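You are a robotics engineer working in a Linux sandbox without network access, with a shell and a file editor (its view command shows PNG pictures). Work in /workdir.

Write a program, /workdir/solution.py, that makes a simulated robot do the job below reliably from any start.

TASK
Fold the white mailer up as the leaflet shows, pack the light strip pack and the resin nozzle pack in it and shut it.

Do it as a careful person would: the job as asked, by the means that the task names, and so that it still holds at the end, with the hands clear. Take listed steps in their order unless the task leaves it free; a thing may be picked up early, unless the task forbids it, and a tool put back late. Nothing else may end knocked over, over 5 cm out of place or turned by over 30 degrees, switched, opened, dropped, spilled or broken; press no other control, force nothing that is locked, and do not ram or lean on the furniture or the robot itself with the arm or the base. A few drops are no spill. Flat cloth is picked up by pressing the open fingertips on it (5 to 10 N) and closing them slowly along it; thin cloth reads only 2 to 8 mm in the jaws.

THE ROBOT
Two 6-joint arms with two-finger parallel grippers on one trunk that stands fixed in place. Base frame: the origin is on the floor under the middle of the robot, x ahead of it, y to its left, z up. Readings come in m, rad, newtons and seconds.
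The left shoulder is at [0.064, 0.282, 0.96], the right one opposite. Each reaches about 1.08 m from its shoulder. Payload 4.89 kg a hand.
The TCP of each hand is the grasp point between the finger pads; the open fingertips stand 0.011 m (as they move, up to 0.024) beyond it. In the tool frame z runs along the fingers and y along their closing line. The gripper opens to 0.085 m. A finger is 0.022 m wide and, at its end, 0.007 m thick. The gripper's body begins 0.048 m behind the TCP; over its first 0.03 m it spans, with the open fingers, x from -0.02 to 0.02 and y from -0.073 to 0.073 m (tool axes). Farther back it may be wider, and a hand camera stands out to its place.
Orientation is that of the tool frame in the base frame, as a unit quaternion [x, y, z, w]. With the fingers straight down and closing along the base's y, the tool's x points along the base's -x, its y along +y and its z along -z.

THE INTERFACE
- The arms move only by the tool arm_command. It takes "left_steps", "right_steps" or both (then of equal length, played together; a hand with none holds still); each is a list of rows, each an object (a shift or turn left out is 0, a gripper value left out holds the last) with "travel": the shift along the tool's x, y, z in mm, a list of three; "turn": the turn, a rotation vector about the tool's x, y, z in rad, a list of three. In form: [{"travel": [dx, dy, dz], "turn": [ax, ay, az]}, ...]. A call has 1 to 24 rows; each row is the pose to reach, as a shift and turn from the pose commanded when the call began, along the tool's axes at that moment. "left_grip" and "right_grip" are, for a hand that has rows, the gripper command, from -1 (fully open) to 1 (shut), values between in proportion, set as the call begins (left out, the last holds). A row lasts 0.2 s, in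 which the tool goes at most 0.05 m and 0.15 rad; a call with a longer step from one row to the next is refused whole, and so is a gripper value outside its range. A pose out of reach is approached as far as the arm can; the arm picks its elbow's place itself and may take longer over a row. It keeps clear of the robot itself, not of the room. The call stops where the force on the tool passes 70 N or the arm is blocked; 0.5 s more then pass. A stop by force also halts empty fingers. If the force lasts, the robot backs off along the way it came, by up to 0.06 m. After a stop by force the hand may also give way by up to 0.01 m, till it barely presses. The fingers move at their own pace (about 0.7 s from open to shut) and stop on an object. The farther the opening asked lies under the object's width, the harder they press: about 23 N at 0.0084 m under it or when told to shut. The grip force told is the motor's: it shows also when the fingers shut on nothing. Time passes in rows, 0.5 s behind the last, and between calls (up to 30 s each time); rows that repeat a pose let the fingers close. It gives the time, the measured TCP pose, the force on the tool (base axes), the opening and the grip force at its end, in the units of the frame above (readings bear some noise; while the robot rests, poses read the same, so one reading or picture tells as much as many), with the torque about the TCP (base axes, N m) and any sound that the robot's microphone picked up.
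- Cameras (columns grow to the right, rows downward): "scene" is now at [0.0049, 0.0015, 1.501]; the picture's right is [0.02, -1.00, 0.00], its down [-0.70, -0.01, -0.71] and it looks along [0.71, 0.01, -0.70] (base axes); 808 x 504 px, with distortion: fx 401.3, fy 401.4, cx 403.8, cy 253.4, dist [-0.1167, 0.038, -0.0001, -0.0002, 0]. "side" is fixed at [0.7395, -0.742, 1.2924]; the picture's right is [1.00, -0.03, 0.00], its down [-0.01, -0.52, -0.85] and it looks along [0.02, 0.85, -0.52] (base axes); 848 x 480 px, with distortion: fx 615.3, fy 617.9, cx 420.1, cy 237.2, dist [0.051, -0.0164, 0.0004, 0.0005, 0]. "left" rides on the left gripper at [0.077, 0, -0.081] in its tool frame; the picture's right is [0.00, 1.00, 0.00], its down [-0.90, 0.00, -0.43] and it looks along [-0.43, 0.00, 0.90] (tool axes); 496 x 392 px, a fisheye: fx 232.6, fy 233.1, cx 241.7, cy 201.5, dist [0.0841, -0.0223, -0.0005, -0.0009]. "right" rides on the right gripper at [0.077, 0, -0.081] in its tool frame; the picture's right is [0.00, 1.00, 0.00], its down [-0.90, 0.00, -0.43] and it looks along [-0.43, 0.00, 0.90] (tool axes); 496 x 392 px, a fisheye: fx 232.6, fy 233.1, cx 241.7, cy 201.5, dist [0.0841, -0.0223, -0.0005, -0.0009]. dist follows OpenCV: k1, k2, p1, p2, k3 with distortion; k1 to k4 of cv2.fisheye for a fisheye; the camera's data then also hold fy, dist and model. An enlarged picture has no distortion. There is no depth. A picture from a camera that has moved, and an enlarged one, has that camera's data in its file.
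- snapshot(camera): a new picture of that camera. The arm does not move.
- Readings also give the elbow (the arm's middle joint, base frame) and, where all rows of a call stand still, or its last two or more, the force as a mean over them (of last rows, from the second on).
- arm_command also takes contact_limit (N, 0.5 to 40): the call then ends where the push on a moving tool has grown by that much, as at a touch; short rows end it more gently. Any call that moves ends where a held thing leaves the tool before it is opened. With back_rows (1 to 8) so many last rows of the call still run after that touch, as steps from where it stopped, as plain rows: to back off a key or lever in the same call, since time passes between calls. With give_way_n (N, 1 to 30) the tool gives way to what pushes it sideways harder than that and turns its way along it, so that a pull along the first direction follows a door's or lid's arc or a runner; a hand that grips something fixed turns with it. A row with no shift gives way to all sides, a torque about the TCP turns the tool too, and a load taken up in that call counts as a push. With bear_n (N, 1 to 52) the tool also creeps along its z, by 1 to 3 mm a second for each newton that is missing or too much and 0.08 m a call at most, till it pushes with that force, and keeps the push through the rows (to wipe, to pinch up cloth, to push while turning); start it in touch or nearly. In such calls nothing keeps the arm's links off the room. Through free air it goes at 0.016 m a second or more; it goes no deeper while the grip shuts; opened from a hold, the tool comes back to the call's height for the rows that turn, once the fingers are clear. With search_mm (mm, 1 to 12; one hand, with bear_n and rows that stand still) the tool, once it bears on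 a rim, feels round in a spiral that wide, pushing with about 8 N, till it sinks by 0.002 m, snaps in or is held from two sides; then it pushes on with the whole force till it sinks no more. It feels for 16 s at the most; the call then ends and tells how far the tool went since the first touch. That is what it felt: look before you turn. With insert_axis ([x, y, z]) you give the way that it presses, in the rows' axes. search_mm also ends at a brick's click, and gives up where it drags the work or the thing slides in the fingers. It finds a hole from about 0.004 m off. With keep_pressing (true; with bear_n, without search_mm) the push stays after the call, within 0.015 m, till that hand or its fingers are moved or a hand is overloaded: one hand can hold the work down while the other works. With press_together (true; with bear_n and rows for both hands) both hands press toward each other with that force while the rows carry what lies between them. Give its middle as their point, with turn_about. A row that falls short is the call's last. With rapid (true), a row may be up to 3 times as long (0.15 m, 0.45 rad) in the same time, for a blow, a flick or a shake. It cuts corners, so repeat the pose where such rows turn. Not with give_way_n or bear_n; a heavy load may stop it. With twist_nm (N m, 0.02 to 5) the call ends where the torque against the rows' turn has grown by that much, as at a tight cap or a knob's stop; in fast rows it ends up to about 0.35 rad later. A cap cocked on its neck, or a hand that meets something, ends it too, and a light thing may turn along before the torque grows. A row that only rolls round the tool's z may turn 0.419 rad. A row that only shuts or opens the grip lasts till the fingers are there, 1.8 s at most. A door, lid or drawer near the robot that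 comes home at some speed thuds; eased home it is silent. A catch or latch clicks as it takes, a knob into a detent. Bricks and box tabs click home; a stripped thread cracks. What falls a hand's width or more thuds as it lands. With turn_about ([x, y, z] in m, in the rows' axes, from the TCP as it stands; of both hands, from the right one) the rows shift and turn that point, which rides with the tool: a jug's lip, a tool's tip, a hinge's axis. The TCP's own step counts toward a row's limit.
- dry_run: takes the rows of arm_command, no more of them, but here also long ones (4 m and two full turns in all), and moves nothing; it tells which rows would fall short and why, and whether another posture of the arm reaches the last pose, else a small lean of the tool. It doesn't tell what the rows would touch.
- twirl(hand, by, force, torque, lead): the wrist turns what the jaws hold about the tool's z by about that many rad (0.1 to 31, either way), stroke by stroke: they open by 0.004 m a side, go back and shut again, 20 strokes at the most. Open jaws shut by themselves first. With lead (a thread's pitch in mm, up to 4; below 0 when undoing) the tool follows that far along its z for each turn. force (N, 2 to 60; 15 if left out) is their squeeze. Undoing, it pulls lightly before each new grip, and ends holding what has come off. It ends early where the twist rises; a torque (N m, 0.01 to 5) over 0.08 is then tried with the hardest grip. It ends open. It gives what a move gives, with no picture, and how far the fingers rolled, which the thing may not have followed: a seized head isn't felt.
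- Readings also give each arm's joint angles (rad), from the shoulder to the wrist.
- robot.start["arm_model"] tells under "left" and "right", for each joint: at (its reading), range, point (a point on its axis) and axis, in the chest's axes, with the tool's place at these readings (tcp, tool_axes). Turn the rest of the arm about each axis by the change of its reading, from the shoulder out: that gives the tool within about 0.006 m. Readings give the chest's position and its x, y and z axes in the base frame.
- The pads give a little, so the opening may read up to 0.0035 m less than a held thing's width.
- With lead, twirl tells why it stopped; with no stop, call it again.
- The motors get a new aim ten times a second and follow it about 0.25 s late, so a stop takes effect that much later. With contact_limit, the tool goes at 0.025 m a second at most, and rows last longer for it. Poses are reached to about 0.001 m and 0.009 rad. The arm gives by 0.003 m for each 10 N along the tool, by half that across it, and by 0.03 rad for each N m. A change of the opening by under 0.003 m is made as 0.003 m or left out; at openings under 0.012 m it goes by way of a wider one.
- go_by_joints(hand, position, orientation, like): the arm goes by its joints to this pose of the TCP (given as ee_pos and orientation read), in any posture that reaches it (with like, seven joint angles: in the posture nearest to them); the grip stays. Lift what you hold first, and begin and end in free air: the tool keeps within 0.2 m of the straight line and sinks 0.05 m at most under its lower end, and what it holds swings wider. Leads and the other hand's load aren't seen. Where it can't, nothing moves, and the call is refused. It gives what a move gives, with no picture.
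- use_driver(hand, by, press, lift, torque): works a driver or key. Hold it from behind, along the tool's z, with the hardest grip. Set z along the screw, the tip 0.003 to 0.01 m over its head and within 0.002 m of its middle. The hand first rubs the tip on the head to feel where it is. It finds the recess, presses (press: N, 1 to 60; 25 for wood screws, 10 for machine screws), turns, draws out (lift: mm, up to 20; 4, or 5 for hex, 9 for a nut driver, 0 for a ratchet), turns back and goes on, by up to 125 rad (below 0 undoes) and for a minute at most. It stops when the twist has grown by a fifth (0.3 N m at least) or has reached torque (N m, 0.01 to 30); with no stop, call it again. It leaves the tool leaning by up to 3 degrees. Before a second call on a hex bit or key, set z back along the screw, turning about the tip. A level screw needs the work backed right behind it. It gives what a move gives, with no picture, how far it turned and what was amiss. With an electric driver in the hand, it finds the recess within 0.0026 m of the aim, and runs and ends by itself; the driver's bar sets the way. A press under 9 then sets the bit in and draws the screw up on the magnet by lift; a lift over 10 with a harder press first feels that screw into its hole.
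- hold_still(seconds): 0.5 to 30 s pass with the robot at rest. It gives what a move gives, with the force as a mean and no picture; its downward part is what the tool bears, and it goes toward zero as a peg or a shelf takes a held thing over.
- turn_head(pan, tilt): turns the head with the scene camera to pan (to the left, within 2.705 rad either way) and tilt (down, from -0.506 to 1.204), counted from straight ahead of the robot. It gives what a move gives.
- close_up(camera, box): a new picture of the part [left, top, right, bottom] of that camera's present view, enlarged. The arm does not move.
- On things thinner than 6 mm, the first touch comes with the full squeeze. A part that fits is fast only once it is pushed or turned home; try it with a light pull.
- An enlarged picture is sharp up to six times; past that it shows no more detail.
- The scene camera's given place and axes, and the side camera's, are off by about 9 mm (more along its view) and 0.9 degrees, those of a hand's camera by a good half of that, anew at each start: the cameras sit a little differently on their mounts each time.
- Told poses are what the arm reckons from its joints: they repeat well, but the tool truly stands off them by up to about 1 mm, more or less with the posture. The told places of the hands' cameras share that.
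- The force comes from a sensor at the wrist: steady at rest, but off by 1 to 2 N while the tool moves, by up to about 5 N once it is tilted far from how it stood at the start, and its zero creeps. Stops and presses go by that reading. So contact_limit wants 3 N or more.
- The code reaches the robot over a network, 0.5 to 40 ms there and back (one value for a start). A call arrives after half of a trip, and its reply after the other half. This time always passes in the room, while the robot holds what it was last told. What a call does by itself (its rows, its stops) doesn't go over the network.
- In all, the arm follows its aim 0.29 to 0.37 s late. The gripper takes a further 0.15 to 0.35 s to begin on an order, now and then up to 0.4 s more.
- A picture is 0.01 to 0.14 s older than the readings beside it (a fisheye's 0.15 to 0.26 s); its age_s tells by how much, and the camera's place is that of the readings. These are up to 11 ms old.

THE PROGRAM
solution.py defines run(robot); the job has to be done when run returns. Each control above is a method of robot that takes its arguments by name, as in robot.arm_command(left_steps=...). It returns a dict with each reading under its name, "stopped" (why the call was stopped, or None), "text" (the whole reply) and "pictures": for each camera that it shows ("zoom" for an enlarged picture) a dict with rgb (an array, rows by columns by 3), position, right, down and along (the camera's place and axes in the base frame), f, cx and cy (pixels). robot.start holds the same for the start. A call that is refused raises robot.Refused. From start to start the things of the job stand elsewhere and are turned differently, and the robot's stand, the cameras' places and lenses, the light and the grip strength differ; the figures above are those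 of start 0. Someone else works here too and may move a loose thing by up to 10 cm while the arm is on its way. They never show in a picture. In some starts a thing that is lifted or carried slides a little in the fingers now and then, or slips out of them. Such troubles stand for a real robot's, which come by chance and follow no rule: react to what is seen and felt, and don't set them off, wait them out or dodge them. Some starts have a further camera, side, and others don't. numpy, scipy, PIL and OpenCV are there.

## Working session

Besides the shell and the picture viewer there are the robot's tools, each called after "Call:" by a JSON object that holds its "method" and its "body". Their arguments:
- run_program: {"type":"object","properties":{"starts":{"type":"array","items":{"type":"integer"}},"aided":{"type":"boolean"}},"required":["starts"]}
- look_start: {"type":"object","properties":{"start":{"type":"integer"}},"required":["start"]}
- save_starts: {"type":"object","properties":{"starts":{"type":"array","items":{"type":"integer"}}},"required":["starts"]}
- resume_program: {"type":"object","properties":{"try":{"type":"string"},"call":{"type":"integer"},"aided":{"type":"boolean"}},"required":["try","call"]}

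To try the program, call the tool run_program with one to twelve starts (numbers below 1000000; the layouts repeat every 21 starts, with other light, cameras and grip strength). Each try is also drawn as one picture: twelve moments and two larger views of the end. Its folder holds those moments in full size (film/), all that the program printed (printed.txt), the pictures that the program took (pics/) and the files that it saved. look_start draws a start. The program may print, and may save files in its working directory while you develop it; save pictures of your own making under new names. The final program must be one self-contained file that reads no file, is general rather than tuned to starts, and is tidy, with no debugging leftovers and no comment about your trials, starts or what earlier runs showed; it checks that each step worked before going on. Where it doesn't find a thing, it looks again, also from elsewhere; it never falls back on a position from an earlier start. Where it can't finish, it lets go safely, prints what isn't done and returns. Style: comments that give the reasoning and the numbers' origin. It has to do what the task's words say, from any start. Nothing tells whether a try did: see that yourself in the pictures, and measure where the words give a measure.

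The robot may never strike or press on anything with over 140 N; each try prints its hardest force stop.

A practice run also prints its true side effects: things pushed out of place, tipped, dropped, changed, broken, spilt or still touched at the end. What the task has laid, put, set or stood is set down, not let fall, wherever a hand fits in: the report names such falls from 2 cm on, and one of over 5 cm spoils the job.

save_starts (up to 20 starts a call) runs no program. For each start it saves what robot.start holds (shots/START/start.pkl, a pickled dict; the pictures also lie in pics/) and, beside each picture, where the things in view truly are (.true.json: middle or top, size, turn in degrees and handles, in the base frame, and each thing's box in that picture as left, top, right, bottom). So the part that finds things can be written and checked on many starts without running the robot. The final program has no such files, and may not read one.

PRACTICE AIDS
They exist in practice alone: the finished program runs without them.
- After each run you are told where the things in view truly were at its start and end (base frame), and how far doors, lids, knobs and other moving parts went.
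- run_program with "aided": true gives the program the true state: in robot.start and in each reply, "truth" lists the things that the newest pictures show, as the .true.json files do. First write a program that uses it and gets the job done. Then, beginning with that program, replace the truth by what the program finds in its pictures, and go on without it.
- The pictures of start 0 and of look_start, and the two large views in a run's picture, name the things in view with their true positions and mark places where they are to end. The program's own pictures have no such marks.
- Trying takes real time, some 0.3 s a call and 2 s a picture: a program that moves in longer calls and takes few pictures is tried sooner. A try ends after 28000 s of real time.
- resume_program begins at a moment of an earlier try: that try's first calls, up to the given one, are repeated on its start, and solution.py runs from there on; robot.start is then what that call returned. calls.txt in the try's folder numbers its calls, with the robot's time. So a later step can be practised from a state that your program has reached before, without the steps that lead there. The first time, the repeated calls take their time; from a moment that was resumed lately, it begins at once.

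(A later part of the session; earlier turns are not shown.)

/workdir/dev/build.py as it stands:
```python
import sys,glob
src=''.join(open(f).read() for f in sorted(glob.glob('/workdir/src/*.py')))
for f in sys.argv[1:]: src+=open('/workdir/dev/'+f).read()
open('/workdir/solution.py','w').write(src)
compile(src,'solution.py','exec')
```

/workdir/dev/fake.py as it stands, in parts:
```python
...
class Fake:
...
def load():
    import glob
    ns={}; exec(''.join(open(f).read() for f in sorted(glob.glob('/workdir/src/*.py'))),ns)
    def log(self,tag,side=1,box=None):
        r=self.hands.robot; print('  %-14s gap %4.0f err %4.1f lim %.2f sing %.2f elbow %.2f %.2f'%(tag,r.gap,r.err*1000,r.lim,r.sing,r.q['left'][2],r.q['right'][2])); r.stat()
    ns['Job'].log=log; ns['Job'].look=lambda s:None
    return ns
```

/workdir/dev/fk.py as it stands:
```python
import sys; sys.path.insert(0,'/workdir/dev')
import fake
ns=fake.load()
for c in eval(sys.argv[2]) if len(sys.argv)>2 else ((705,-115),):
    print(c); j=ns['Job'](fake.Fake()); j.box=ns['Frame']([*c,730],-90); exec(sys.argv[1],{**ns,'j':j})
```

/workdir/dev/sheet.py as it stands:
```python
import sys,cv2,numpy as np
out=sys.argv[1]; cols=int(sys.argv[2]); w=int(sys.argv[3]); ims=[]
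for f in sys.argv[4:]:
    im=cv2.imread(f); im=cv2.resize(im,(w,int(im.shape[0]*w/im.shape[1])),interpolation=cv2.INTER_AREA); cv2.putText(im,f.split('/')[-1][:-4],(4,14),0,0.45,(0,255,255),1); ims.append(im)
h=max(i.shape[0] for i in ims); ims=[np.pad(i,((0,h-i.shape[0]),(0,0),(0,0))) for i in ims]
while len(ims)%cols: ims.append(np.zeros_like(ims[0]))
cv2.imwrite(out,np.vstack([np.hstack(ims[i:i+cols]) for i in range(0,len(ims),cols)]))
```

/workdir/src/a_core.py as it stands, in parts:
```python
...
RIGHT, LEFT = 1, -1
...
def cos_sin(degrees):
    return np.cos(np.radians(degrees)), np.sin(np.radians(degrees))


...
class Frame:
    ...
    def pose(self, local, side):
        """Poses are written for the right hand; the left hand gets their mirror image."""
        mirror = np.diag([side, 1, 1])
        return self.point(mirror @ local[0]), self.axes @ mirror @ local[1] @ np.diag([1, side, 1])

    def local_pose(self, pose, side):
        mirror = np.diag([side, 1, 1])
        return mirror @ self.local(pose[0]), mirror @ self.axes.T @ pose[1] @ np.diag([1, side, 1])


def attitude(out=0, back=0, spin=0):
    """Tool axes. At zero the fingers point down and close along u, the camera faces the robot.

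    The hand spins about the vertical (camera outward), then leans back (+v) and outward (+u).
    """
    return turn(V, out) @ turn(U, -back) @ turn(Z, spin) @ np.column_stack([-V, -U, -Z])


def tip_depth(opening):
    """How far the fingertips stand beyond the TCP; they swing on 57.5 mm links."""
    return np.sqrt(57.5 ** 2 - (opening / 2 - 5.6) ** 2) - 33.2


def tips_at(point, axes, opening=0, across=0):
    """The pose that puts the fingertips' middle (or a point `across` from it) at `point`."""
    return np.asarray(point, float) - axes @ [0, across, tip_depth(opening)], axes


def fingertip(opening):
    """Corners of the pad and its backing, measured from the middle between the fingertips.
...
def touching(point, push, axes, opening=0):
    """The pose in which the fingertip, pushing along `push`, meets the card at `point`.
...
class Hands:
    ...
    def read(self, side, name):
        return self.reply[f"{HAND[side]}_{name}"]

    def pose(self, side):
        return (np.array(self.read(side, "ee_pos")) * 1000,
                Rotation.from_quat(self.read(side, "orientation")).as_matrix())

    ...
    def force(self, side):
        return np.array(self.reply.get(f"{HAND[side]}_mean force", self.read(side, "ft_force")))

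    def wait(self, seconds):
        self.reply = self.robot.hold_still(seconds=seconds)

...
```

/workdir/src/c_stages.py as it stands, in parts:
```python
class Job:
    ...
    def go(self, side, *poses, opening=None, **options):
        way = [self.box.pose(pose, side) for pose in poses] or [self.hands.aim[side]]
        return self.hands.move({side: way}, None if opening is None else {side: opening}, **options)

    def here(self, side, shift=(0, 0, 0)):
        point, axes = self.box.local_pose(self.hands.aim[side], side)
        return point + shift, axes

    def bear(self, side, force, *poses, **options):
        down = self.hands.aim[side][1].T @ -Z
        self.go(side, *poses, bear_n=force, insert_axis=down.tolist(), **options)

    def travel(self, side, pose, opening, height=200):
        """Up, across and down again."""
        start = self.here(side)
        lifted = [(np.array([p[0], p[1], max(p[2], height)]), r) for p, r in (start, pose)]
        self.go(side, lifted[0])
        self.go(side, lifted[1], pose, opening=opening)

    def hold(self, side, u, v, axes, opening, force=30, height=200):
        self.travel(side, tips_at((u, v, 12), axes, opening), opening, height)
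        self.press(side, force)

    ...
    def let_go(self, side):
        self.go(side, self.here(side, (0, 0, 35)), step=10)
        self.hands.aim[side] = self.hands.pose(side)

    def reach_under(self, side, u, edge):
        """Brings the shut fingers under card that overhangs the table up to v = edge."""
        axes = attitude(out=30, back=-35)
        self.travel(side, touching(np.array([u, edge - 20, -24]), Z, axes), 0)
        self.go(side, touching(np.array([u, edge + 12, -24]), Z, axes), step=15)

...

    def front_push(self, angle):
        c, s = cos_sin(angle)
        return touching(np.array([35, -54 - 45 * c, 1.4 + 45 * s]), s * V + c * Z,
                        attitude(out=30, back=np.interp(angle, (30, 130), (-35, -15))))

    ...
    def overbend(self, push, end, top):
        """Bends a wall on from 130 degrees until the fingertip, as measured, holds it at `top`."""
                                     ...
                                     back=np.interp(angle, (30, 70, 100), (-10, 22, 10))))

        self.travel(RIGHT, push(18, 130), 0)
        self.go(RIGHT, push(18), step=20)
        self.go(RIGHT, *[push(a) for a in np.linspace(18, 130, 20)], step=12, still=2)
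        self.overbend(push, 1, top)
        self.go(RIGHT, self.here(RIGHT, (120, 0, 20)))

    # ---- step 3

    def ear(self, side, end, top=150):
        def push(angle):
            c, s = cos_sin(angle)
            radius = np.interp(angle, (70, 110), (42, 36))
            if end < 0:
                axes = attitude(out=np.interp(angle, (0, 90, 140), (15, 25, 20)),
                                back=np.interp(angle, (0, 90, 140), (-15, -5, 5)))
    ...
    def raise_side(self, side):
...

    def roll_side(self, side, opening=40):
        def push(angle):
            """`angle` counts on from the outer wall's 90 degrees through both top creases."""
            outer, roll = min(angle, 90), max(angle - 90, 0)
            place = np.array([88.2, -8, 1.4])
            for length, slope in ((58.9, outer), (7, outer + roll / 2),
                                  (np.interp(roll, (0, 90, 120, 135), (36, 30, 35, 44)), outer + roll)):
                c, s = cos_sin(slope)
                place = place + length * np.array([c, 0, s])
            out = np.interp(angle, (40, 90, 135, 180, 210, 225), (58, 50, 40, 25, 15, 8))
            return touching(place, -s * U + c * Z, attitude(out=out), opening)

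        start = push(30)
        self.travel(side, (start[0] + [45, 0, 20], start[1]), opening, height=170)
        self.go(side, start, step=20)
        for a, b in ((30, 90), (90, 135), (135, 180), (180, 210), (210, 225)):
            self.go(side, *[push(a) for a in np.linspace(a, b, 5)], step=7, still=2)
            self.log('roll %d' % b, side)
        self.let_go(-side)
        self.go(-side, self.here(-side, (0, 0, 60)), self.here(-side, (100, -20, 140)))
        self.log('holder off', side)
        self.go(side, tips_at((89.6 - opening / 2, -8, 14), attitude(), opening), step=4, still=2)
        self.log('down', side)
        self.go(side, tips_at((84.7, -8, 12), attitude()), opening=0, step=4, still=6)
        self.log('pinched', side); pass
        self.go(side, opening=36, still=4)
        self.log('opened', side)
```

View /workdir/pics/leaf.png

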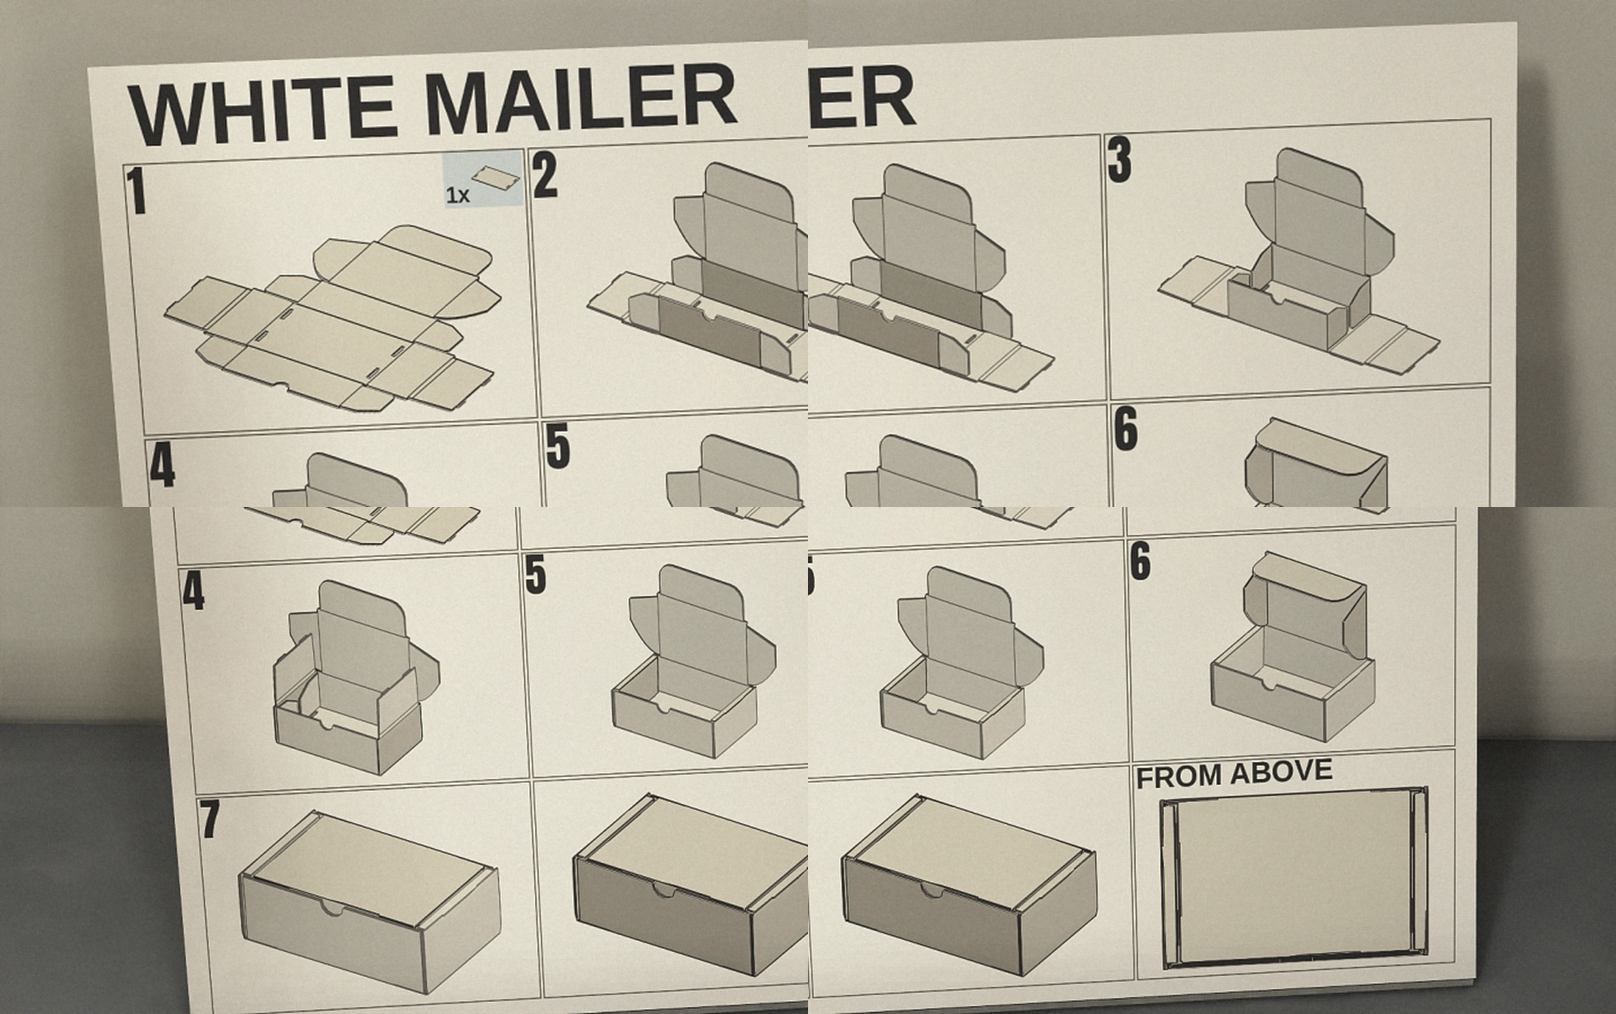

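View /workdir/runs/022_start18/pics/219_zoom.png

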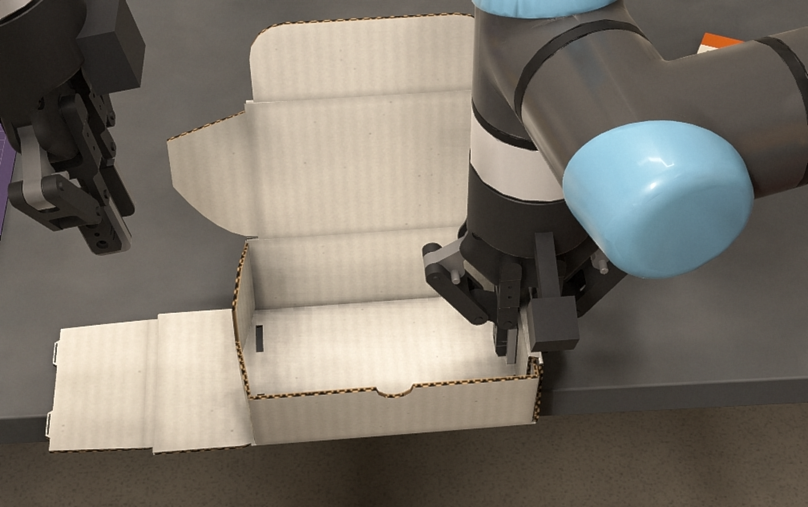

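```bash
cd /workdir; cat shots/18/pics/000_scene.true.json | python3 -c "
import json,sys
d=json.load(sys.stdin)
for t in d['things']: print(t)
print([k for k in d])
"; cat runs/022_start18/calls.txt | tail -60 | cut -c1-150
```

```text
{'name': 'white mailer', 'centre': [0.736, -0.046, 0.731], 'size': [0.176, 0.108, 0.003], 'yaw': -88.0, 'tilt': 0, 'foot_top_z': [0.73, 0.733], 'box': [361, 249, 430, 283]}
{'name': 'light strip pack', 'centre': [0.85, -0.219, 0.738], 'size': [0.084, 0.048, 0.017], 'yaw': 156.0, 'tilt': 0, 'foot_top_z': [0.73, 0.747], 'box': [440, 220, 463, 245]}
{'name': 'white mailer inside', 'top': [0.74, -0.046, 0.733], 'size': [0.132, 0.081], 'yaw': -88.0}
{'name': 'resin nozzle pack', 'centre': [0.882, -0.322, 0.738], 'size': [0.084, 0.048, 0.017], 'yaw': 66.0, 'tilt': 0, 'foot_top_z': [0.73, 0.747], 'box': [468, 215, 500, 234]}
{'name': 'white mailer left front ear', 'centre': [0.649, 0.059, 0.731], 'handles': [[0.652, 0.078, 0.731]], 'moves': 'turns', 'axis': [1.0, 0.04, 0.0], 'pivot': [0.648, 0.035, 0.731], 'now': -0.0, 'shut_open': [90.0, 0.0], 'box': [345, 283, 365, 300]}
{'name': 'white mailer left wall top', 'centre': [0.73, 0.105, 0.731], 'moves': 'turns', 'axis': [1.0, 0.04, 0.0], 'pivot': [0.73, 0.101, 0.731], 'now': 0.0, 'shut_open': [90.0, 0.0], 'box': [337, 255, 340, 284]}
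{'name': 'white mailer left inner wall', 'centre': [0.728, 0.137, 0.731], 'handles': [[0.727, 0.158, 0.731]], 'moves': 'turns', 'axis': [1.0, 0.04, 0.0], 'pivot': [0.729, 0.108, 0.731], 'now': 0.0, 'shut_open': [90.0, 0.0], 'box': [314, 255, 338, 285]}
{'name': 'white mailer left outer wall', 'centre': [0.731, 0.072, 0.731], 'moves': 'turns', 'axis': [1.0, 0.04, 0.0], 'pivot': [0.732, 0.042, 0.731], 'now': -0.0, 'shut_open': [90.0, 0.0], 'box': [339, 253, 363, 285]}
{'name': 'white mailer front wall', 'centre': [0.652, -0.049, 0.731], 'moves': 'turns', 'axis': [-0.04, 1.0, 0.0], 'pivot': [0.682, -0.048, 0.731], 'now': 0.0, 'shut_open': [90.0, 0.0], 'box': [364, 277, 433, 300]}
{'name': 'white mailer right inner wall', 'centre': [0.743, -0.229, 0.731], 'handles': [[0.744, -0.25, 0.731]], 'moves': 'turns', 'axis': [-1.0, -0.04, 0.0], 'pivot': [0.742, -0.2, 0.731], 'now': 0.0, 'shut_open': [90.0, 0.0], 'box': [448, 247, 475, 275]}
{'name': 'white mailer right wall top', 'centre': [0.742, -0.197, 0.731], 'moves': 'turns', 'axis': [-1.0, -0.04, 0.0], 'pivot': [0.741, -0.193, 0.731], 'now': 0.0, 'shut_open': [90.0, 0.0], 'box': [445, 248, 454, 276]}
{'name': 'white mailer left back ear', 'centre': [0.813, 0.066, 0.731], 'handles': [[0.809, 0.084, 0.731]], 'moves': 'turns', 'axis': [1.0, 0.04, 0.0], 'pivot': [0.816, 0.042, 0.731], 'now': 0.0, 'shut_open': [90.0, 0.0], 'box': [345, 239, 363, 253]}
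{'name': 'white mailer right front ear', 'centre': [0.658, -0.158, 0.731], 'handles': [[0.662, -0.176, 0.731]], 'moves': 'turns', 'axis': [-1.0, -0.04, 0.0], 'pivot': [0.655, -0.134, 0.731], 'now': -0.0, 'shut_open': [90.0, 0.0], 'box': [429, 277, 451, 294]}
{'name': 'white mailer right outer wall', 'centre': [0.74, -0.164, 0.731], 'moves': 'turns', 'axis': [-1.0, -0.04, 0.0], 'pivot': [0.739, -0.134, 0.731], 'now': -0.0, 'shut_open': [90.0, 0.0], 'box': [424, 247, 453, 278]}
{'name': 'white mailer back wall', 'centre': [0.819, -0.043, 0.731], 'moves': 'turns', 'axis': [0.04, -1.0, 0.0], 'pivot': [0.79, -0.044, 0.731], 'now': -0.0, 'shut_open': [90.0, 0.0], 'box': [362, 235, 423, 253]}
{'name': 'white mailer right back ear', 'centre': [0.822, -0.151, 0.731], 'handles': [[0.819, -0.17, 0.731]], 'moves': 'turns', 'axis': [-1.0, -0.04, 0.0], 'pivot': [0.823, -0.128, 0.731], 'now': 0.0, 'shut_open': [90.0, 0.0], 'box': [421, 235, 440, 248]}
['time_s', 'things']
137 264.0 s close_up
138 266.9 s arm_command
139 268.0 s arm_command
140 268.0 s close_up
141 269.4 s arm_command
142 270.5 s arm_command
143 271.8 s arm_command
144 271.8 s close_up
145 271.9 s snapshot
146 273.0 s arm_command
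147 276.9 s arm_command
148 278.6 s arm_command
149 281.1 s arm_command
150 281.1 s snapshot
151 282.2 s arm_command
152 287.1 s arm_command
153 288.4 s arm_command
154 291.7 s arm_command
155 291.7 s snapshot
156 291.8 s close_up
157 297.3 s arm_command
158 298.4 s arm_command
159 298.4 s close_up
160 301.3 s arm_command
161 302.4 s arm_command
162 302.4 s close_up
163 302.5 s snapshot
164 304.7 s arm_command
165 307.4 s arm_command
166 308.9 s arm_command
167 313.4 s arm_command
168 313.4 s close_up
169 316.1 s arm_command
170 316.2 s close_up
171 318.3 s arm_command
172 318.3 s close_up
173 320.4 s arm_command
174 320.4 s close_up
175 322.6 s arm_command
176 322.6 s close_up
177 324.1 s arm_command
178 326.0 s arm_command
179 326.0 s close_up
180 329.0 s arm_command
181 329.1 s close_up
182 331.8 s arm_command
183 331.8 s close_up
184 333.9 s arm_command
185 333.9 s close_up
186 336.0 s arm_command
187 336.1 s close_up
188 336.1 s snapshot
189 337.4 s arm_command
190 338.3 s arm_command
191 342.2 s arm_command
192 343.9 s arm_command
193 346.4 s arm_command
194 346.4 s snapshot
195 347.3 s arm_command
196 350.6 s arm_command
```

```bash
cd /workdir; for r in 020 021 023; do echo == $r; cut -c1-220 runs/${r}_start18/printed.txt | head -40; done
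```

```text
== 020
base up: tip [ 34.6   3.2 140.1] e [ 0.3 -0.8 -0.2] F [ 1.3 -4.7 -3.2] w0.0 box [ 1 38 53] 1 t72 back=72 front=6 Lout=1
base rests: tip [  39.4 -136.1   35. ] e [ 0.1 -0.1 -0.5] F [ 1.1 -0.5 -0.3] w0.0 box [ 1  9 31] 0 t33 front=1 Lout=1 back=32
back creased: tip [32.2 23.6  2. ] e [ 0.1 -0.4  0. ] F [ 1.8 -7.  25. ] w63.2 box [ 1 -1  1] 0 t0 back=31 front=1
front 120: tip [ 29.  -43.1  42.4] e [-0.   0.5  1.5] F [ 1.  -3.8  0.5] w0.0 box [0 1 1] 0 t0 front=117 back=31
front over: tip [ 28.4 -25.3  30.1] e [0.5 0.  3.7] F [ 5.3 -7.1  7.4] w0.0 box [0 2 1] 0 t0 front=142 back=31 Lfe=-15 Rfe=-15
front rests: tip [ 36.6 -84.9  30.4] e [-0.2  1.2  0.7] F [-0.5  0.2  1.1] w0.0 box [0 2 1] 0 t0 back=31 front=85 Lfe=-6 Rfe=-6
held: tip [181.6  14.4   2.7] e [-0.5  2.6  0. ] F [ 0.5 -3.  24.8] w52.4 box [0 0 2] 0 t0 Lfe=-6 Rfe=-6
behind tuck: tip [ 53.1 233.4  40.7] e [-1.   0.8  0.6] F [ 1.6 -3.1  0.6] w0.0 box [0 0 2] 0 t0 Lfe=-6 back=31 front=85
back 57: tip [ 52.2 156.3 126.9] e [-0.2  0.9  0.5] F [ 1.8 -2.3  0.5] w0.0 box [0 0 4] 0 t1 Lout=1 lid=4 Lfe=-6 back=56 front=85
back 96: tip [ 45.2  52.4 146.2] e [-0.   1.3  0.1] F [ 2.8 -1.2  3. ] w0.0 box [0 0 6] 0 t3 Lout=3 lid=6 Lfe=-6 back=93
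back over: tip [ 3.  29.9 46.7] e [ 9.4  4.9 17.9] F [33.8 -2.5 39.1] w0.0 box [-10  20   2] 4 t0 lid=-29 back=148 Lbe=-24 front=85 Lfe=-6 Rbe=-24 tuck=-11
back rests: tip [ 52.3 143.2 132.9] e [-0.1  0.9  0.4] F [ 0.5 -3.2  2.2] w0.0 box [-10  20   2] 4 t0 Lbe=-44 Lfe=-6 tuck=-1 lid=-20 Rbe=-44 back=96
== 021
held: tip [182.2  12.9   2.8] e [-0.  1.  0.] F [ 0.5 -3.1 24.7] w52.4 box [0 0 2] 0 t0 Lfe=-6 Rfe=-6
back 130: tip [45.2 20.5 57.8] e [ 0.3 -1.1 -0.5] F [ 1.6 -1.6  4.6] w0.0 box [0 0 2] 0 t0 lid=3 back=129 Lfe=-6 Rfe=-6
back over: tip [44.8  6.7 43.4] e [0.2 0.9 2.7] F [ 0.   4.  11.6] w0.0 box [ 0 -1  1] 0 t0 Rbe=-12 back=143 lid=10 Lbe=-12 Rfe=-6 front=85 Lfe=-6
back rests: tip [ 47.2 112.3 143.7] e [-0.7 -2.1  0.3] F [ 0.4 -1.7  3.4] w0.0 box [ 0 -1  2] 0 t0 Lbe=-8 lid=2 Lfe=-6 Rbe=-8 back=86 front=85
ear 40: tip [121.2  39.2  11.4] e [ 0.3 -0.4 -0.1] F [ 0.7 -0.2  2. ] w0.0 box [0 0 2] 0 t0 Rbe=39 Lbe=-8 Lfe=-6 Rfe=-6
ear 90: tip [93.4 17.2 10.2] e [ 0.8 -1.1 -0.3] F [ 2.1 -3.1  1.5] w0.0 box [0 0 2] 0 t0 Rbe=89 Rfe=-6 Lbe=-8 Lfe=-6 back=88
ear over: tip [64.1 18.7 11. ] e [ 0.4 -1.1 -0.2] F [ 1.9 -2.3  0.1] w0.0 box [0 1 2] 0 t0 Rbe=135 Rfe=-6 back=84 Lbe=-8 front=85 Lfe=-6
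ear rests: tip [162.3  28.1  50.3] e [ 0.2 -1.  -0.1] F [ 0.9 -3.5  1.6] w0.0 box [0 1 2] 0 t0 Lbe=-8 Rbe=79 Lfe=-6 Rfe=-6
ear 40: tip [124.9 -39.   10. ] e [ 0.8 -0.8 -0. ] F [ 2.  -3.3 -0.2] w0.0 box [0 1 2] 0 t0 Rfe=38 Lbe=-8 Rbe=79 Lfe=-6 front=85
ear 90: tip [ 94.2 -13.3   9. ] e [ 0.5 -0.3 -0.6] F [ 2.1 -2.8  0.3] w0.0 box [0 1 2] 0 t0 Rfe=89 Rbe=79 Lbe=-8 Lfe=-6 front=86
ear over: tip [ 65.4 -19.9   8.4] e [ 0.7 -0.7 -0.6] F [ 1.7 -0.6  1.4] w0.0 box [0 1 2] 0 t0 Rfe=138 Rbe=79 front=81 Lbe=-8 Lfe=-6 back=82
ear rests: tip [164.4 -27.7  49.4] e [ 0.4 -1.  -0.5] F [ 0.6 -1.7  0.1] w0.0 box [0 1 2] 0 t0 Lbe=-8 Rfe=80 Lfe=-6 Rbe=79
ear 40: tip [121.1  38.6  12.1] e [ 0.4 -1.   0.5] F [2.8 1.7 0.4] w0.0 box [0 0 2] 0 t0 Lbe=40 Rbe=79 Lfe=-6 Rfe=80
ear 90: tip [92.3 17.4  9.7] e [-0.2 -0.7 -0.9] F [2.3 0.3 1.2] w0.0 box [0 0 2] 0 t0 Lbe=91 Lfe=-6 Rbe=79 Rfe=80 back=88
ear over: tip [63.9 18.3 10.4] e [ 0.4 -1.3 -0.8] F [ 0.9 -0.1  0.8] w0.0 box [0 0 2] 0 t0 Lbe=135 Lfe=-6 back=84 Rbe=79 front=81 Rfe=80
ear rests: tip [161.9  28.1  49.6] e [-0.1 -0.8 -0.9] F [1.3 0.1 0.4] w0.0 box [0 0 2] 0 t0 Lbe=79 Rbe=79 Rfe=80 Lfe=-6
ear 40: tip [124.3 -39.   10. ] e [ 0.3 -0.7 -0. ] F [ 0.7 -1.5  0.3] w0.0 box [0 1 2] 0 t0 Lfe=37 Lbe=79 Rbe=79 Rfe=80 front=85
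ear 90: tip [ 94.  -13.7   9.5] e [ 0.4 -0.7 -0.1] F [ 2.1 -0.4  0.2] w0.0 box [0 1 2] 0 t0 Lfe=91 Lbe=79 Rbe=79 Rfe=80 front=86
ear over: tip [ 65.4 -19.4   9.5] e [ 1.  -0.2  0.4] F [ 2.   0.8 -0.1] w0.0 box [0 1 2] 0 t0 Lfe=139 Lbe=79 front=82 Rbe=79 back=83 Rfe=80
ear rests: tip [164.  -27.2  49.5] e [ 0.2 -0.4 -0.4] F [0.2 0.1 0.6] w0.0 box [0 1 2] 0 t0 Lfe=81 Rbe=79 Rfe=80 Lbe=79
ears done: tip [212.4  11.  137.1] e [ 0.2  0.1 -0.5] F [-0.2 -1.3  0.1] w50.1 box [0 1 2] -1 t0 Lfe=81 Lbe=79 Rbe=79 front=82 Rfe=80
== 023
start: tip [85.4 -6.9 12. ] e [0. 0. 0.] F [ 0.1 -1.4  4.8] w9.2 box [0 0 2] 0 t0 Rin=112 Rout=90 Rtop=67 Rfe=90 Rbe=90 front=81 back=80 lid=1 Lfe=81 Lbe=79
down: tip [85.3 -6.8 12. ] e [-0.1  0.1  3. ] F [ 0.3 -1.3  8.3] w9.2 box [0 0 1] 0 t0 Rin=113 Rout=90 Rtop=67 Rfe=90 Rbe=90 front=81 back=81 lid=1 Lfe=81 Lbe=79
down: tip [85.3 -6.7 12. ] e [-0.1  0.3  6. ] F [ 0.9 -3.4 15.3] w9.2 box [0 0 2] 0 t0 Rin=113 Rout=90 Rtop=67 Rfe=90 Rbe=90 front=82 back=82 lid=1 Lfe=81 Lbe=79
down: tip [85.2 -6.6 11.9] e [-0.2  0.3  8.9] F [ 1.7 -5.5 22.2] w9.2 box [0 0 1] 0 t0 Rin=113 Rout=90 Rtop=67 Rfe=90 Rbe=90 front=82 back=82 lid=1 Lfe=81 Lbe=79
down: tip [85.3 -6.5 11.8] e [-0.2  0.4 11.8] F [ 2.4 -7.5 29.2] w9.2 box [0 1 1] 0 t0 Rin=113 Rout=90 Rtop=67 Rfe=90 Rbe=90 front=82 back=82 lid=1 Lfe=81 Lbe=79
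open: tip [85.5 -5.4 13.7] e [ 0.1  1.5 11.9] F [-1.1  0.2  0.9] w40.0 box [10  1  1] 0 t0 Rin=96 Rout=88 Rtop=56 Rfe=89 Rbe=89 front=82 back=82 Lfe=81 Lbe=79
```

```bash
cd /workdir; python3 - <<'E'
import re
s=open('src/c_stages.py').read()
a=s.index("    def front_push(self, angle):"); b=s.index("    # ---- step 3")
new='''    def overbend(self, side, push, end, top):
        """Bends a wall on from 130 degrees until the fingertip, as measured, holds it at `top`."""
        asked = 130
        for _ in range(5):
            point, axes = self.box.local_pose(self.hands.pose(side), side)
            corners = point + axes @ [0, 0, tip_depth(0)] + fingertip(0) @ axes.T
            outward, up = end * corners[:, 1] - 54, corners[:, 2] - 1.4
            reached = np.degrees(np.arctan2(up, outward) + 1.4 / np.hypot(up, outward)).max()
            if reached > top - 0.7 or np.linalg.norm(self.hands.force(side)) > 30:
                break
            way = np.linspace(asked, asked + (top - reached) * 1.2, 4)
            self.go(side, *map(push, way[1:]), step=3, still=3)
            asked = way[-1]
        self.log('over %.1f %.1f' % (asked, reached), side)
        self.hands.wait(12)
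        self.go(side, *map(push, np.linspace(asked, 74, 14)), step=15)
        self.log('rests', side)

    def front_wall(self, top=154):
        def push(angle):
            c, s = cos_sin(angle)
            return touching(np.array([35, -54 - 45 * c, 1.4 + 45 * s]), s * V + c * Z,
                            attitude(out=30, back=np.interp(angle, (30, 130), (-35, -15))))

        self.reach_under(LEFT, 35, -113)
        self.go(LEFT, *map(push, np.linspace(0, 130, 14)), step=8, still=2)
        self.overbend(LEFT, push, -1, top)
        self.go(LEFT, self.here(LEFT, (20, -30, 30)), self.here(LEFT, (120, -30, 100)))
        self.let_go(RIGHT)
        self.go(RIGHT, self.here(RIGHT, (0, 0, 60)), self.here(RIGHT, (100, 0, 100)))

    def back_wall(self, top=153):
        def push(angle, u=50):
            c, s = cos_sin(angle)
            radius = np.interp(angle, (45, 85, 130), (180, 145, 70))
            return touching(np.array([u, 54 + radius * c, 1.4 + radius * s]), -s * V + c * Z,
                            attitude(out=np.interp(angle, (110, 145), (58, 35)),
                                     back=np.interp(angle, (30, 70, 100), (-10, 22, 10))))

        self.travel(RIGHT, push(18, 130), 0)
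        self.go(RIGHT, push(18), step=20)
        self.go(RIGHT, *[push(a) for a in np.linspace(18, 130, 20)], step=12, still=2)
        self.overbend(RIGHT, push, 1, top)
        self.go(RIGHT, self.here(RIGHT, (120, 0, 20)))

'''
open('src/c_stages.py','w').write(s[:a]+new+s[b:])
E
cat > dev/m5.py <<'E'

def run(robot):
    j=Job(robot); j.look()
    j.front_wall(); j.look()
    j.hold(LEFT, 182, 12, attitude(out=5, spin=90), 50, force=30, height=150); j.look()
    j.back_wall(); j.look()
    j.ear(RIGHT,1); j.ear(RIGHT,-1)
    j.let_go(LEFT); j.go(LEFT,j.here(LEFT,(30,0,100)))
    j.hold(RIGHT, 182, 12, attitude(out=5, spin=90), 50, force=25, height=130); j.look()
    j.ear(LEFT,1); j.ear(LEFT,-1)
    j.let_go(RIGHT); j.go(RIGHT,j.here(RIGHT,(30,0,100)))
    side=RIGHT
    j.hold(-side,50,-8,attitude(out=12,spin=90),20,force=20,height=150); j.look()
    j.raise_side(side); j.look()
    j.roll_side(side); j.look()
E
python3 dev/build.py aid.py m5.py; sed -n 40,48p runs/020_start18/calls.txt
```

```text
40 64.5 s arm_command
41 66.4 s arm_command
42 69.6 s arm_command
43 69.6 s close_up
44 69.7 s snapshot
45 71.5 s arm_command
46 76.2 s arm_command
47 77.5 s arm_command
48 83.0 s arm_command
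```

Call:
{"method": "resume_program", "body": {"try": "020_start18", "call": 44, "aided": true}}

```text
start 18: the program ran to its end; ended at 343 s after 131 calls; force stops 0; side effects: mailer is still touched; mailer right dust is still touched; mailer right inner is still touched; picture: runs/025_start18/film.png
truly, at the start (base frame, m): white mailer middle [0.736, -0.046, 0.731], turned -88.0 degrees; light strip pack middle [0.85, -0.219, 0.738], turned 156.0 degrees; white mailer inside top [0.74, -0.046, 0.733], turned -88.0 degrees; resin nozzle pack middle [0.882, -0.322, 0.738], turned 66.0 degrees; white mailer left front ear middle [0.649, 0.059, 0.731], turned to -0.0 degrees (shut 90.0, open 0.0); white mailer left wall top middle [0.73, 0.105, 0.731], turned to 0.0 degrees (shut 90.0, open 0.0); white mailer left inner wall middle [0.728, 0.137, 0.731], turned to 0.0 degrees (shut 90.0, open 0.0); white mailer left outer wall middle [0.731, 0.072, 0.731], turned to -0.0 degrees (shut 90.0, open 0.0); white mailer front wall middle [0.652, -0.049, 0.731], turned to 0.0 degrees (shut 90.0, open 0.0); white mailer right inner wall middle [0.743, -0.229, 0.731], turned to 0.0 degrees (shut 90.0, open 0.0); white mailer right wall top middle [0.742, -0.197, 0.731], turned to 0.0 degrees (shut 90.0, open 0.0); white mailer left back ear middle [0.813, 0.066, 0.731], turned to 0.0 degrees (shut 90.0, open 0.0); white mailer right front ear middle [0.658, -0.158, 0.731], turned to -0.0 degrees (shut 90.0, open 0.0); white mailer right outer wall middle [0.74, -0.164, 0.731], turned to -0.0 degrees (shut 90.0, open 0.0); white mailer back wall middle [0.819, -0.043, 0.731], turned to -0.0 degrees (shut 90.0, open 0.0); white mailer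 right back ear middle [0.822, -0.151, 0.731], turned to 0.0 degrees (shut 90.0, open 0.0)
truly, at the end (base frame, m): white mailer middle [0.628, -0.027, 0.75], turned -91.0 degrees; white mailer inside top [0.632, -0.028, 0.75], turned -91.0 degrees; resin nozzle pack middle [0.882, -0.322, 0.738], turned 66.0 degrees; white mailer right front ear middle [0.605, -0.113, 0.786], turned to 89.4 degrees (shut 90.0, open 0.0); white mailer right outer wall middle [0.636, -0.117, 0.776], turned to 89.2 degrees (shut 90.0, open 0.0); white mailer right inner wall middle [0.637, -0.105, 0.78], turned to 102.2 degrees (shut 90.0, open 0.0); white mailer right wall top middle [0.645, -0.115, 0.805], turned to 65.5 degrees (shut 90.0, open 0.0); white mailer right back ear middle [0.67, -0.114, 0.767], turned to 89.3 degrees (shut 90.0, open 0.0); white mailer right lid wing middle [0.679, -0.103, 0.835], turned to 101.1 degrees (shut 90.0, open 0.0); white mailer front wall middle [0.583, -0.028, 0.795], turned to 86.1 degrees (shut 90.0, open 0.0); white mailer back wall middle [0.693, -0.028, 0.76], turned to 80.8 degrees (shut 90.0, open 0.0); white mailer lid middle [0.701, -0.031, 0.839], turned to 32.2 degrees (shut 90.0, open 0.0); white mailer left lid wing middle [0.684, 0.059, 0.84], turned to 54.6 degrees (shut 90.0, open 0.0); white mailer left front ear middle [0.607, 0.059, 0.791], turned to 84.2 degrees (shut 90.0, open 0.0); white mailer tuck flap middle [0.694, -0.033, 0.917], turned to -0.0 degrees (shut 90.0, open 0.0); white mailer left wall top middle [0.63, 0.123, 0.755], turned to -0.2 degrees (shut 90.0, open 0.0)
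truly, parts that move: white mailer left front ear turns from 90 (shut) to 0 (open) degrees: -0 at the start, -45.5 to 143.7 on the way, 84.2 at the end; white mailer left wall top turns from 90 (shut) to 0 (open) degrees: 0 at the start, -0.2 to 0 on the way, -0.2 at the end; white mailer left inner wall turns from 90 (shut) to 0 (open) degrees: 0 at the start, 0 to 0.3 on the way, 0.2 at the end; white mailer left outer wall turns from 90 (shut) to 0 (open) degrees: -0 at the start, -0.1 to 0.7 on the way, 0.1 at the end; white mailer front wall turns from 90 (shut) to 0 (open) degrees: 0 at the start, 0 to 151.1 on the way, 86.1 at the end; white mailer right inner wall turns from 90 (shut) to 0 (open) degrees: 0 at the start, 0 to 111.5 on the way, 102.2 at the end; white mailer right wall top turns from 90 (shut) to 0 (open) degrees: 0 at the start, -0.2 to 81.7 on the way, 65.5 at the end; white mailer left back ear turns from 90 (shut) to 0 (open) degrees: 0 at the start, -86.5 to 0.1 on the way, -41.5 at the end
over 159.5 154.1: t=88 [ 30 -21  25] F [  4 -13  11] w0 box [0 3 1] -1 t0 front=149 back=31 Lfe=-34 Rfe=-34
rests: t=104 [ 34 -77  38] F [0 0 1] w0 box [0 4 1] -1 t0 front=90 Lfe=-24 Rfe=-24
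over 160.2 153.7: t=142 [44  2 36] F [ 3  8 19] w0 box [ 0 -2  1] -1 t0 Rbe=-32 back=150 lid=1 Lbe=-32 front=89
rests: t=160 [ 48 109 144] F [ 0 -1  3] w0 box [ 0 -2  2] -1 t0 Lbe=-28 Rbe=-28 back=93 front=78
ear over: t=181 [58 24 12] F [ 2 -4  0] w0 box [-1  3  3] 1 t1 Rbe=140 Rout=-2 back=82 Rtop=1 Rwing=83
ear rests: t=186 [161  30  50] F [ 1 -2  1] w0 box [-1  3  2] 1 t0 Rout=-0 Rbe=82 Rwing=44
ear over: t=205 [ 59 -23   9] F [ 2 -1  1] w0 box [-1  3  2] 1 t0 Rfe=152 front=86 back=78
ear rests: t=210 [163 -26  49] F [ 1 -2  0] w0 box [-1  3  2] 1 t0 Rfe=89 Rwing=45
ear over: t=246 [59 24 12] F [1 0 1] w0 box [ 2 -1  2] 0 t0 Rtop=-0 Lbe=-42 back=84 Lwing=82
ear rests: t=252 [162  29  49] F [1 0 0] w0 box [ 2 -1  2] 0 t0 Lwing=42
ear over: t=272 [ 60 -23   9] F [2 1 1] w0 box [ 2 -1  3] 0 t1 Lfe=144 front=87 back=78 Lwing=83
ear rests: t=277 [164 -26  50] F [0 0 0] w0 box [ 2 -1  2] 0 t0 Lfe=84 Lwing=56
side 50: t=301 [154 -25  54] F [ 2 -3 -2] w0 box [0 4 1] 2 t0 Rin=5 Rtop=6 back=81 Rout=48 Lwing=55
side up: t=308 [ 95 -16  87] F [ 5 -3 -2] w0 box [-1  5  2] 3 t0 Rin=2 Rtop=5 Rfe=90 Rout=90 Rwing=90 Rbe=90
side rests: t=312 [209 -82  36] F [ 0 -1 -2] w0 box [-1  5  1] 2 t0 lid=-1 Rtop=1 Rfe=89
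roll 90: t=322 [107  -8  81] F [ 3 -3  1] w40 box [0 0 1] 0 t0 Rtop=2 Rout=88 Rwing=80 Rbe=89
roll 135: t=325 [83 -7 79] F [ 5 -2  8] w42 box [0 0 1] 1 t0 Rin=11 Rtop=18 Rout=90 Rfe=90 Rwing=133 Rbe=90
roll 180: t=327 [73 -7 60] F [ 3 -1  5] w41 box [0 0 1] 1 t0 Rtop=64 Rwing=74
roll 210: t=329 [72 -8 46] F [ 4 -3  9] w43 box [0 0 1] 1 t0 Rtop=72 Rin=46 back=82
roll 225: t=331 [71 -6 40] F [ 8 -6 21] w44 box [0 0 1] 1 t0 Rtop=78 Rin=52 Rwing=95
holder off: t=336 [69 -5 40] F [ 3 -2  4] w40 box [-1  1  3] 0 t2 Rtop=76 Rin=48 front=86 lid=2
down: t=338 [68 -2 33] F [ 3 -6 23] w41 box [-2  2  3] 0 t2 Rin=52 Rtop=82 Rwing=119 lid=6
pinched: t=341 [83 -1 31] F [ 1 -4 22] w10 box [-3  6  9] -1 t7 Rin=112 Rtop=68 Rwing=99 lid=15
opened: t=343 [83 -3 26] F [ 1 -2 14] w36 box [-4 10 20] -3 t17 Rout=89 Rin=102 Rtop=66 Rbe=89 Rwing=101 back=81 lid=32
```

```bash
cd /workdir; ls runs/025_start18/pics | grep zoom.png | tr '\n' ' '; python3 dev/sheet.py pics/a.png 3 520 $(ls runs/025_start18/pics/*zoom.png | head -12)
```

```text
071_zoom.png 075_zoom.png 097_zoom.png 101_zoom.png 113_zoom.png 116_zoom.png 126_zoom.png 129_zoom.png 147_zoom.png 151_zoom.png 160_zoom.png 163_zoom.png 177_zoom.png 181_zoom.png 184_zoom.png 190_zoom.png 192_zoom.png 194_zoom.png 197_zoom.png 199_zoom.png 203_zoom.png 205_zoom.png 207_zoom.png 209_zoom.png 
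```

View /workdir/pics/a.png

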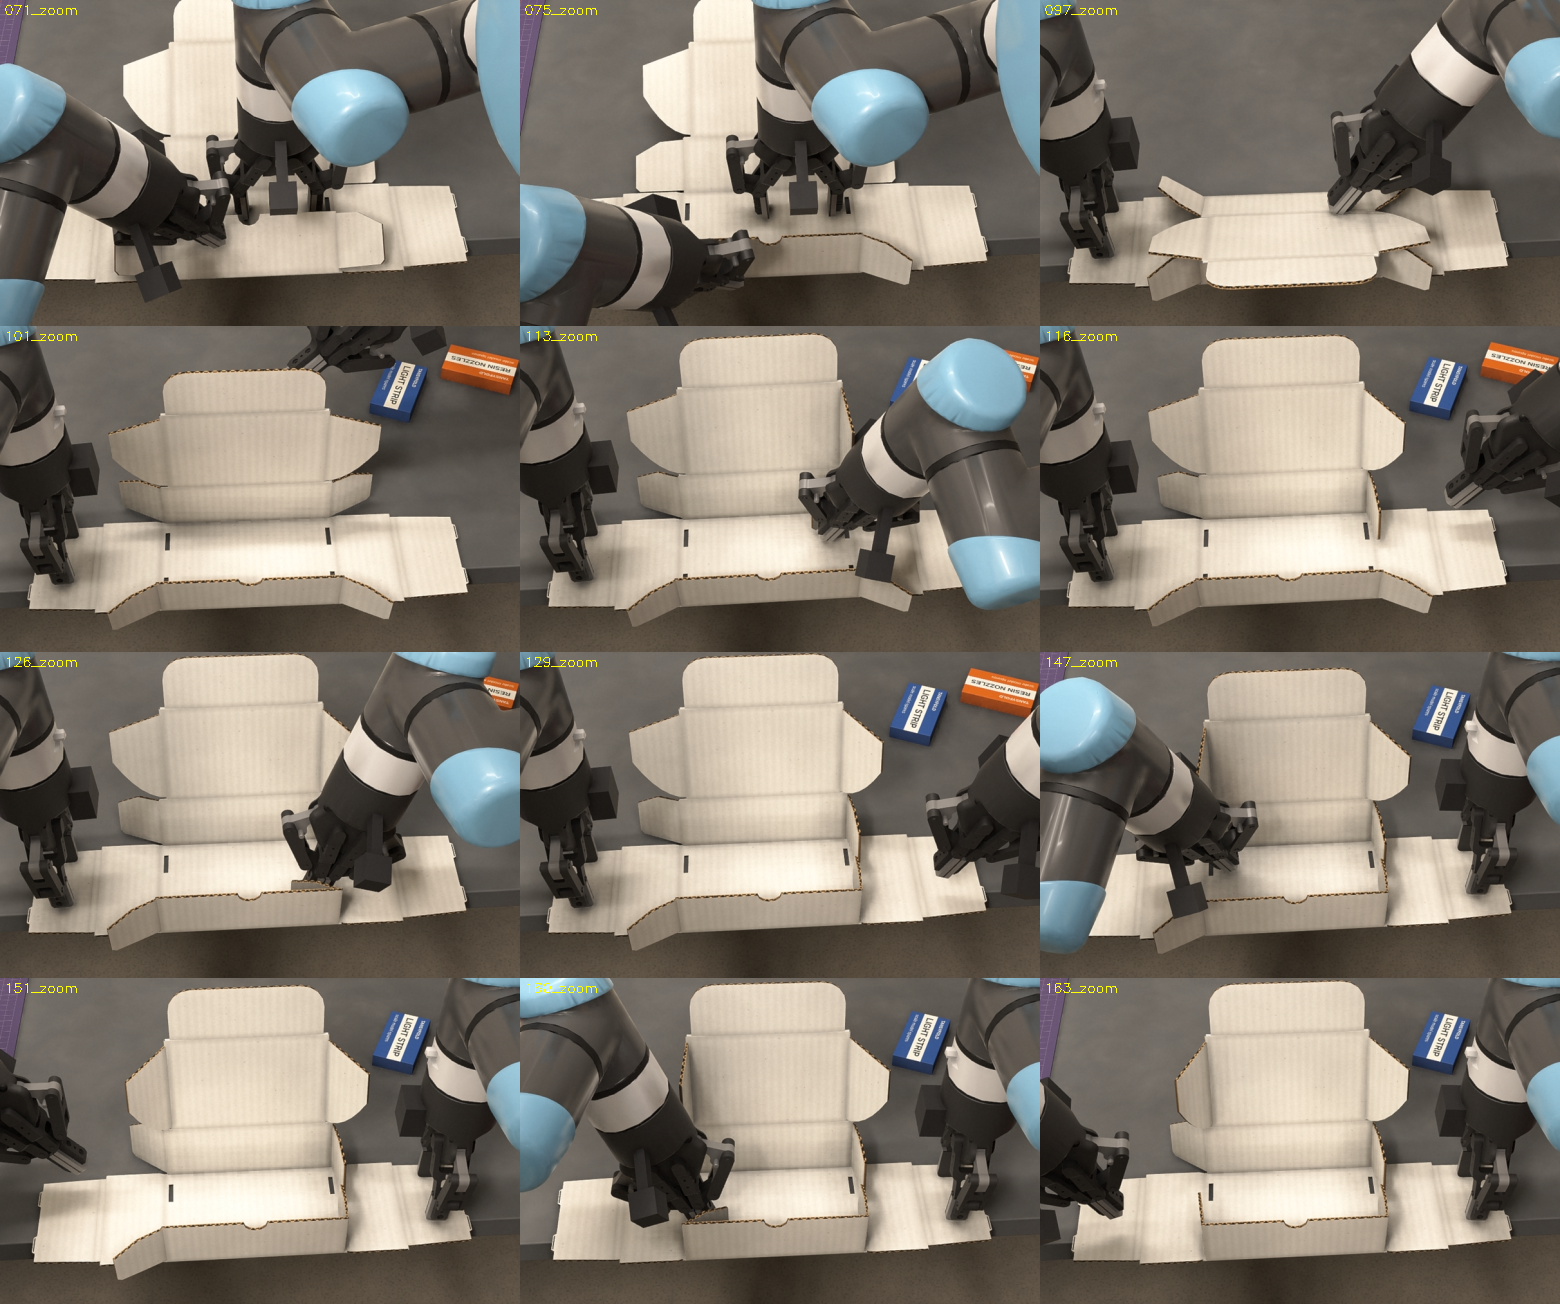

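```bash
cd /workdir; python3 - <<'E'
s=open('src/c_stages.py').read()
a=s.index("    def roll_side(self")
new='''    def roll_side(self, side, opening=40, lean=-38):
        def push(angle):
            """`angle` counts on from the outer wall's 90 degrees through both top creases."""
            outer, roll = min(angle, 90), max(angle - 90, 0)
            place = np.array([88.2, 10, 1.4])
            for length, slope in ((58.9, outer), (7, outer + roll / 2),
                                  (np.interp(roll, (0, 90, 120, 135), (36, 30, 35, 44)), outer + roll)):
                c, s = cos_sin(slope)
                place = place + length * np.array([c, 0, s])
            out = np.interp(angle, (40, 90, 135, 180, 210, 225), (58, 50, 40, 25, 15, 8))
            return touching(place, -s * U + c * Z, attitude(out=out, back=lean), opening)

        start = push(30)
        self.travel(side, (start[0] + [45, 0, 20], start[1]), opening, height=170)
        self.go(side, start, step=20)
        for a, b in ((30, 90), (90, 135), (135, 180), (180, 210), (210, 225)):
            self.go(side, *[push(a) for a in np.linspace(a, b, 5)], step=7, still=2)
            self.log('roll %d' % b, side)
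        axes = attitude(back=lean)
        self.go(side, tips_at((89.6 - opening / 2, 18, 26), axes, opening), step=4, still=2)
        self.log('down', side)
        self.go(side, tips_at((84.7, 18, 26), axes, 13), opening=13, step=4, still=6)
        self.log('loose', side)
        self.go(side, self.here(side, (0, 0, -16)), step=2, contact_limit=10)
        self.log('touch', side)
        self.bear(side, 20, still=8)
        self.log('bear', side)
        self.go(side, opening=0, still=6)
        self.log('pinched', side)
        self.go(side, self.here(side, (0, 0, 8)), opening=36, still=4)
        self.log('opened', side)
'''
open('src/c_stages.py','w').write(s[:a]+new)
E
cat > dev/m6.py <<'E'

def run(robot):
    j=Job(robot); j.look()
    j.roll_side(RIGHT)
E
python3 dev/build.py aid.py m6.py; python3 dev/fk.py "j.hold(-1,50,-8,attitude(out=12,spin=90),20,force=20,height=150); j.roll_side(1)" "((610,-30),(705,-115))"
```

```text
(610, -30)
  roll 90        gap  110 err  0.1 lim 0.47 sing 0.52 elbow 1.74 2.27
  roll 135       gap   83 err  0.1 lim 0.60 sing 0.78 elbow 1.74 2.24
  roll 180       gap   61 err  0.0 lim 0.62 sing 0.89 elbow 1.74 2.19
  roll 210       gap   49 err  0.0 lim 0.67 sing 0.98 elbow 1.74 2.15
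  roll 225       gap   37 err  0.0 lim 0.72 sing 0.99 elbow 1.74 2.11
  down           gap   24 err  0.0 lim 0.77 sing 0.97 elbow 1.74 2.06
  loose          gap   32 err  0.0 lim 0.77 sing 0.97 elbow 1.74 2.09
  touch          gap   43 err  0.0 lim 0.77 sing 0.97 elbow 1.74 2.09
  bear           gap   45 err  0.0 lim 0.78 sing 0.97 elbow 1.74 2.09
  pinched        gap   47 err  0.0 lim 0.78 sing 0.97 elbow 1.74 2.09
  opened         gap   39 err  0.1 lim 0.77 sing 0.97 elbow 1.74 2.09
(705, -115)
  roll 90        gap  110 err  0.1 lim 0.75 sing 0.48 elbow 1.27 2.07
  roll 135       gap   83 err  0.1 lim 0.79 sing 0.70 elbow 1.27 2.06
  roll 180       gap   61 err  0.0 lim 0.80 sing 0.83 elbow 1.27 2.04
  roll 210       gap   49 err  0.0 lim 0.82 sing 0.95 elbow 1.27 2.01
  roll 225       gap   37 err  0.0 lim 0.85 sing 0.99 elbow 1.27 1.98
  down           gap   24 err  0.0 lim 0.89 sing 0.99 elbow 1.27 1.95
  loose          gap   32 err  0.0 lim 0.89 sing 0.99 elbow 1.27 1.97
  touch          gap   43 err  0.0 lim 0.89 sing 0.99 elbow 1.27 1.97
  bear           gap   45 err  0.0 lim 0.90 sing 0.99 elbow 1.27 1.97
  pinched        gap   47 err  0.0 lim 0.90 sing 0.99 elbow 1.27 1.97
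  opened         gap   39 err  0.1 lim 0.89 sing 0.99 elbow 1.27 1.97
```

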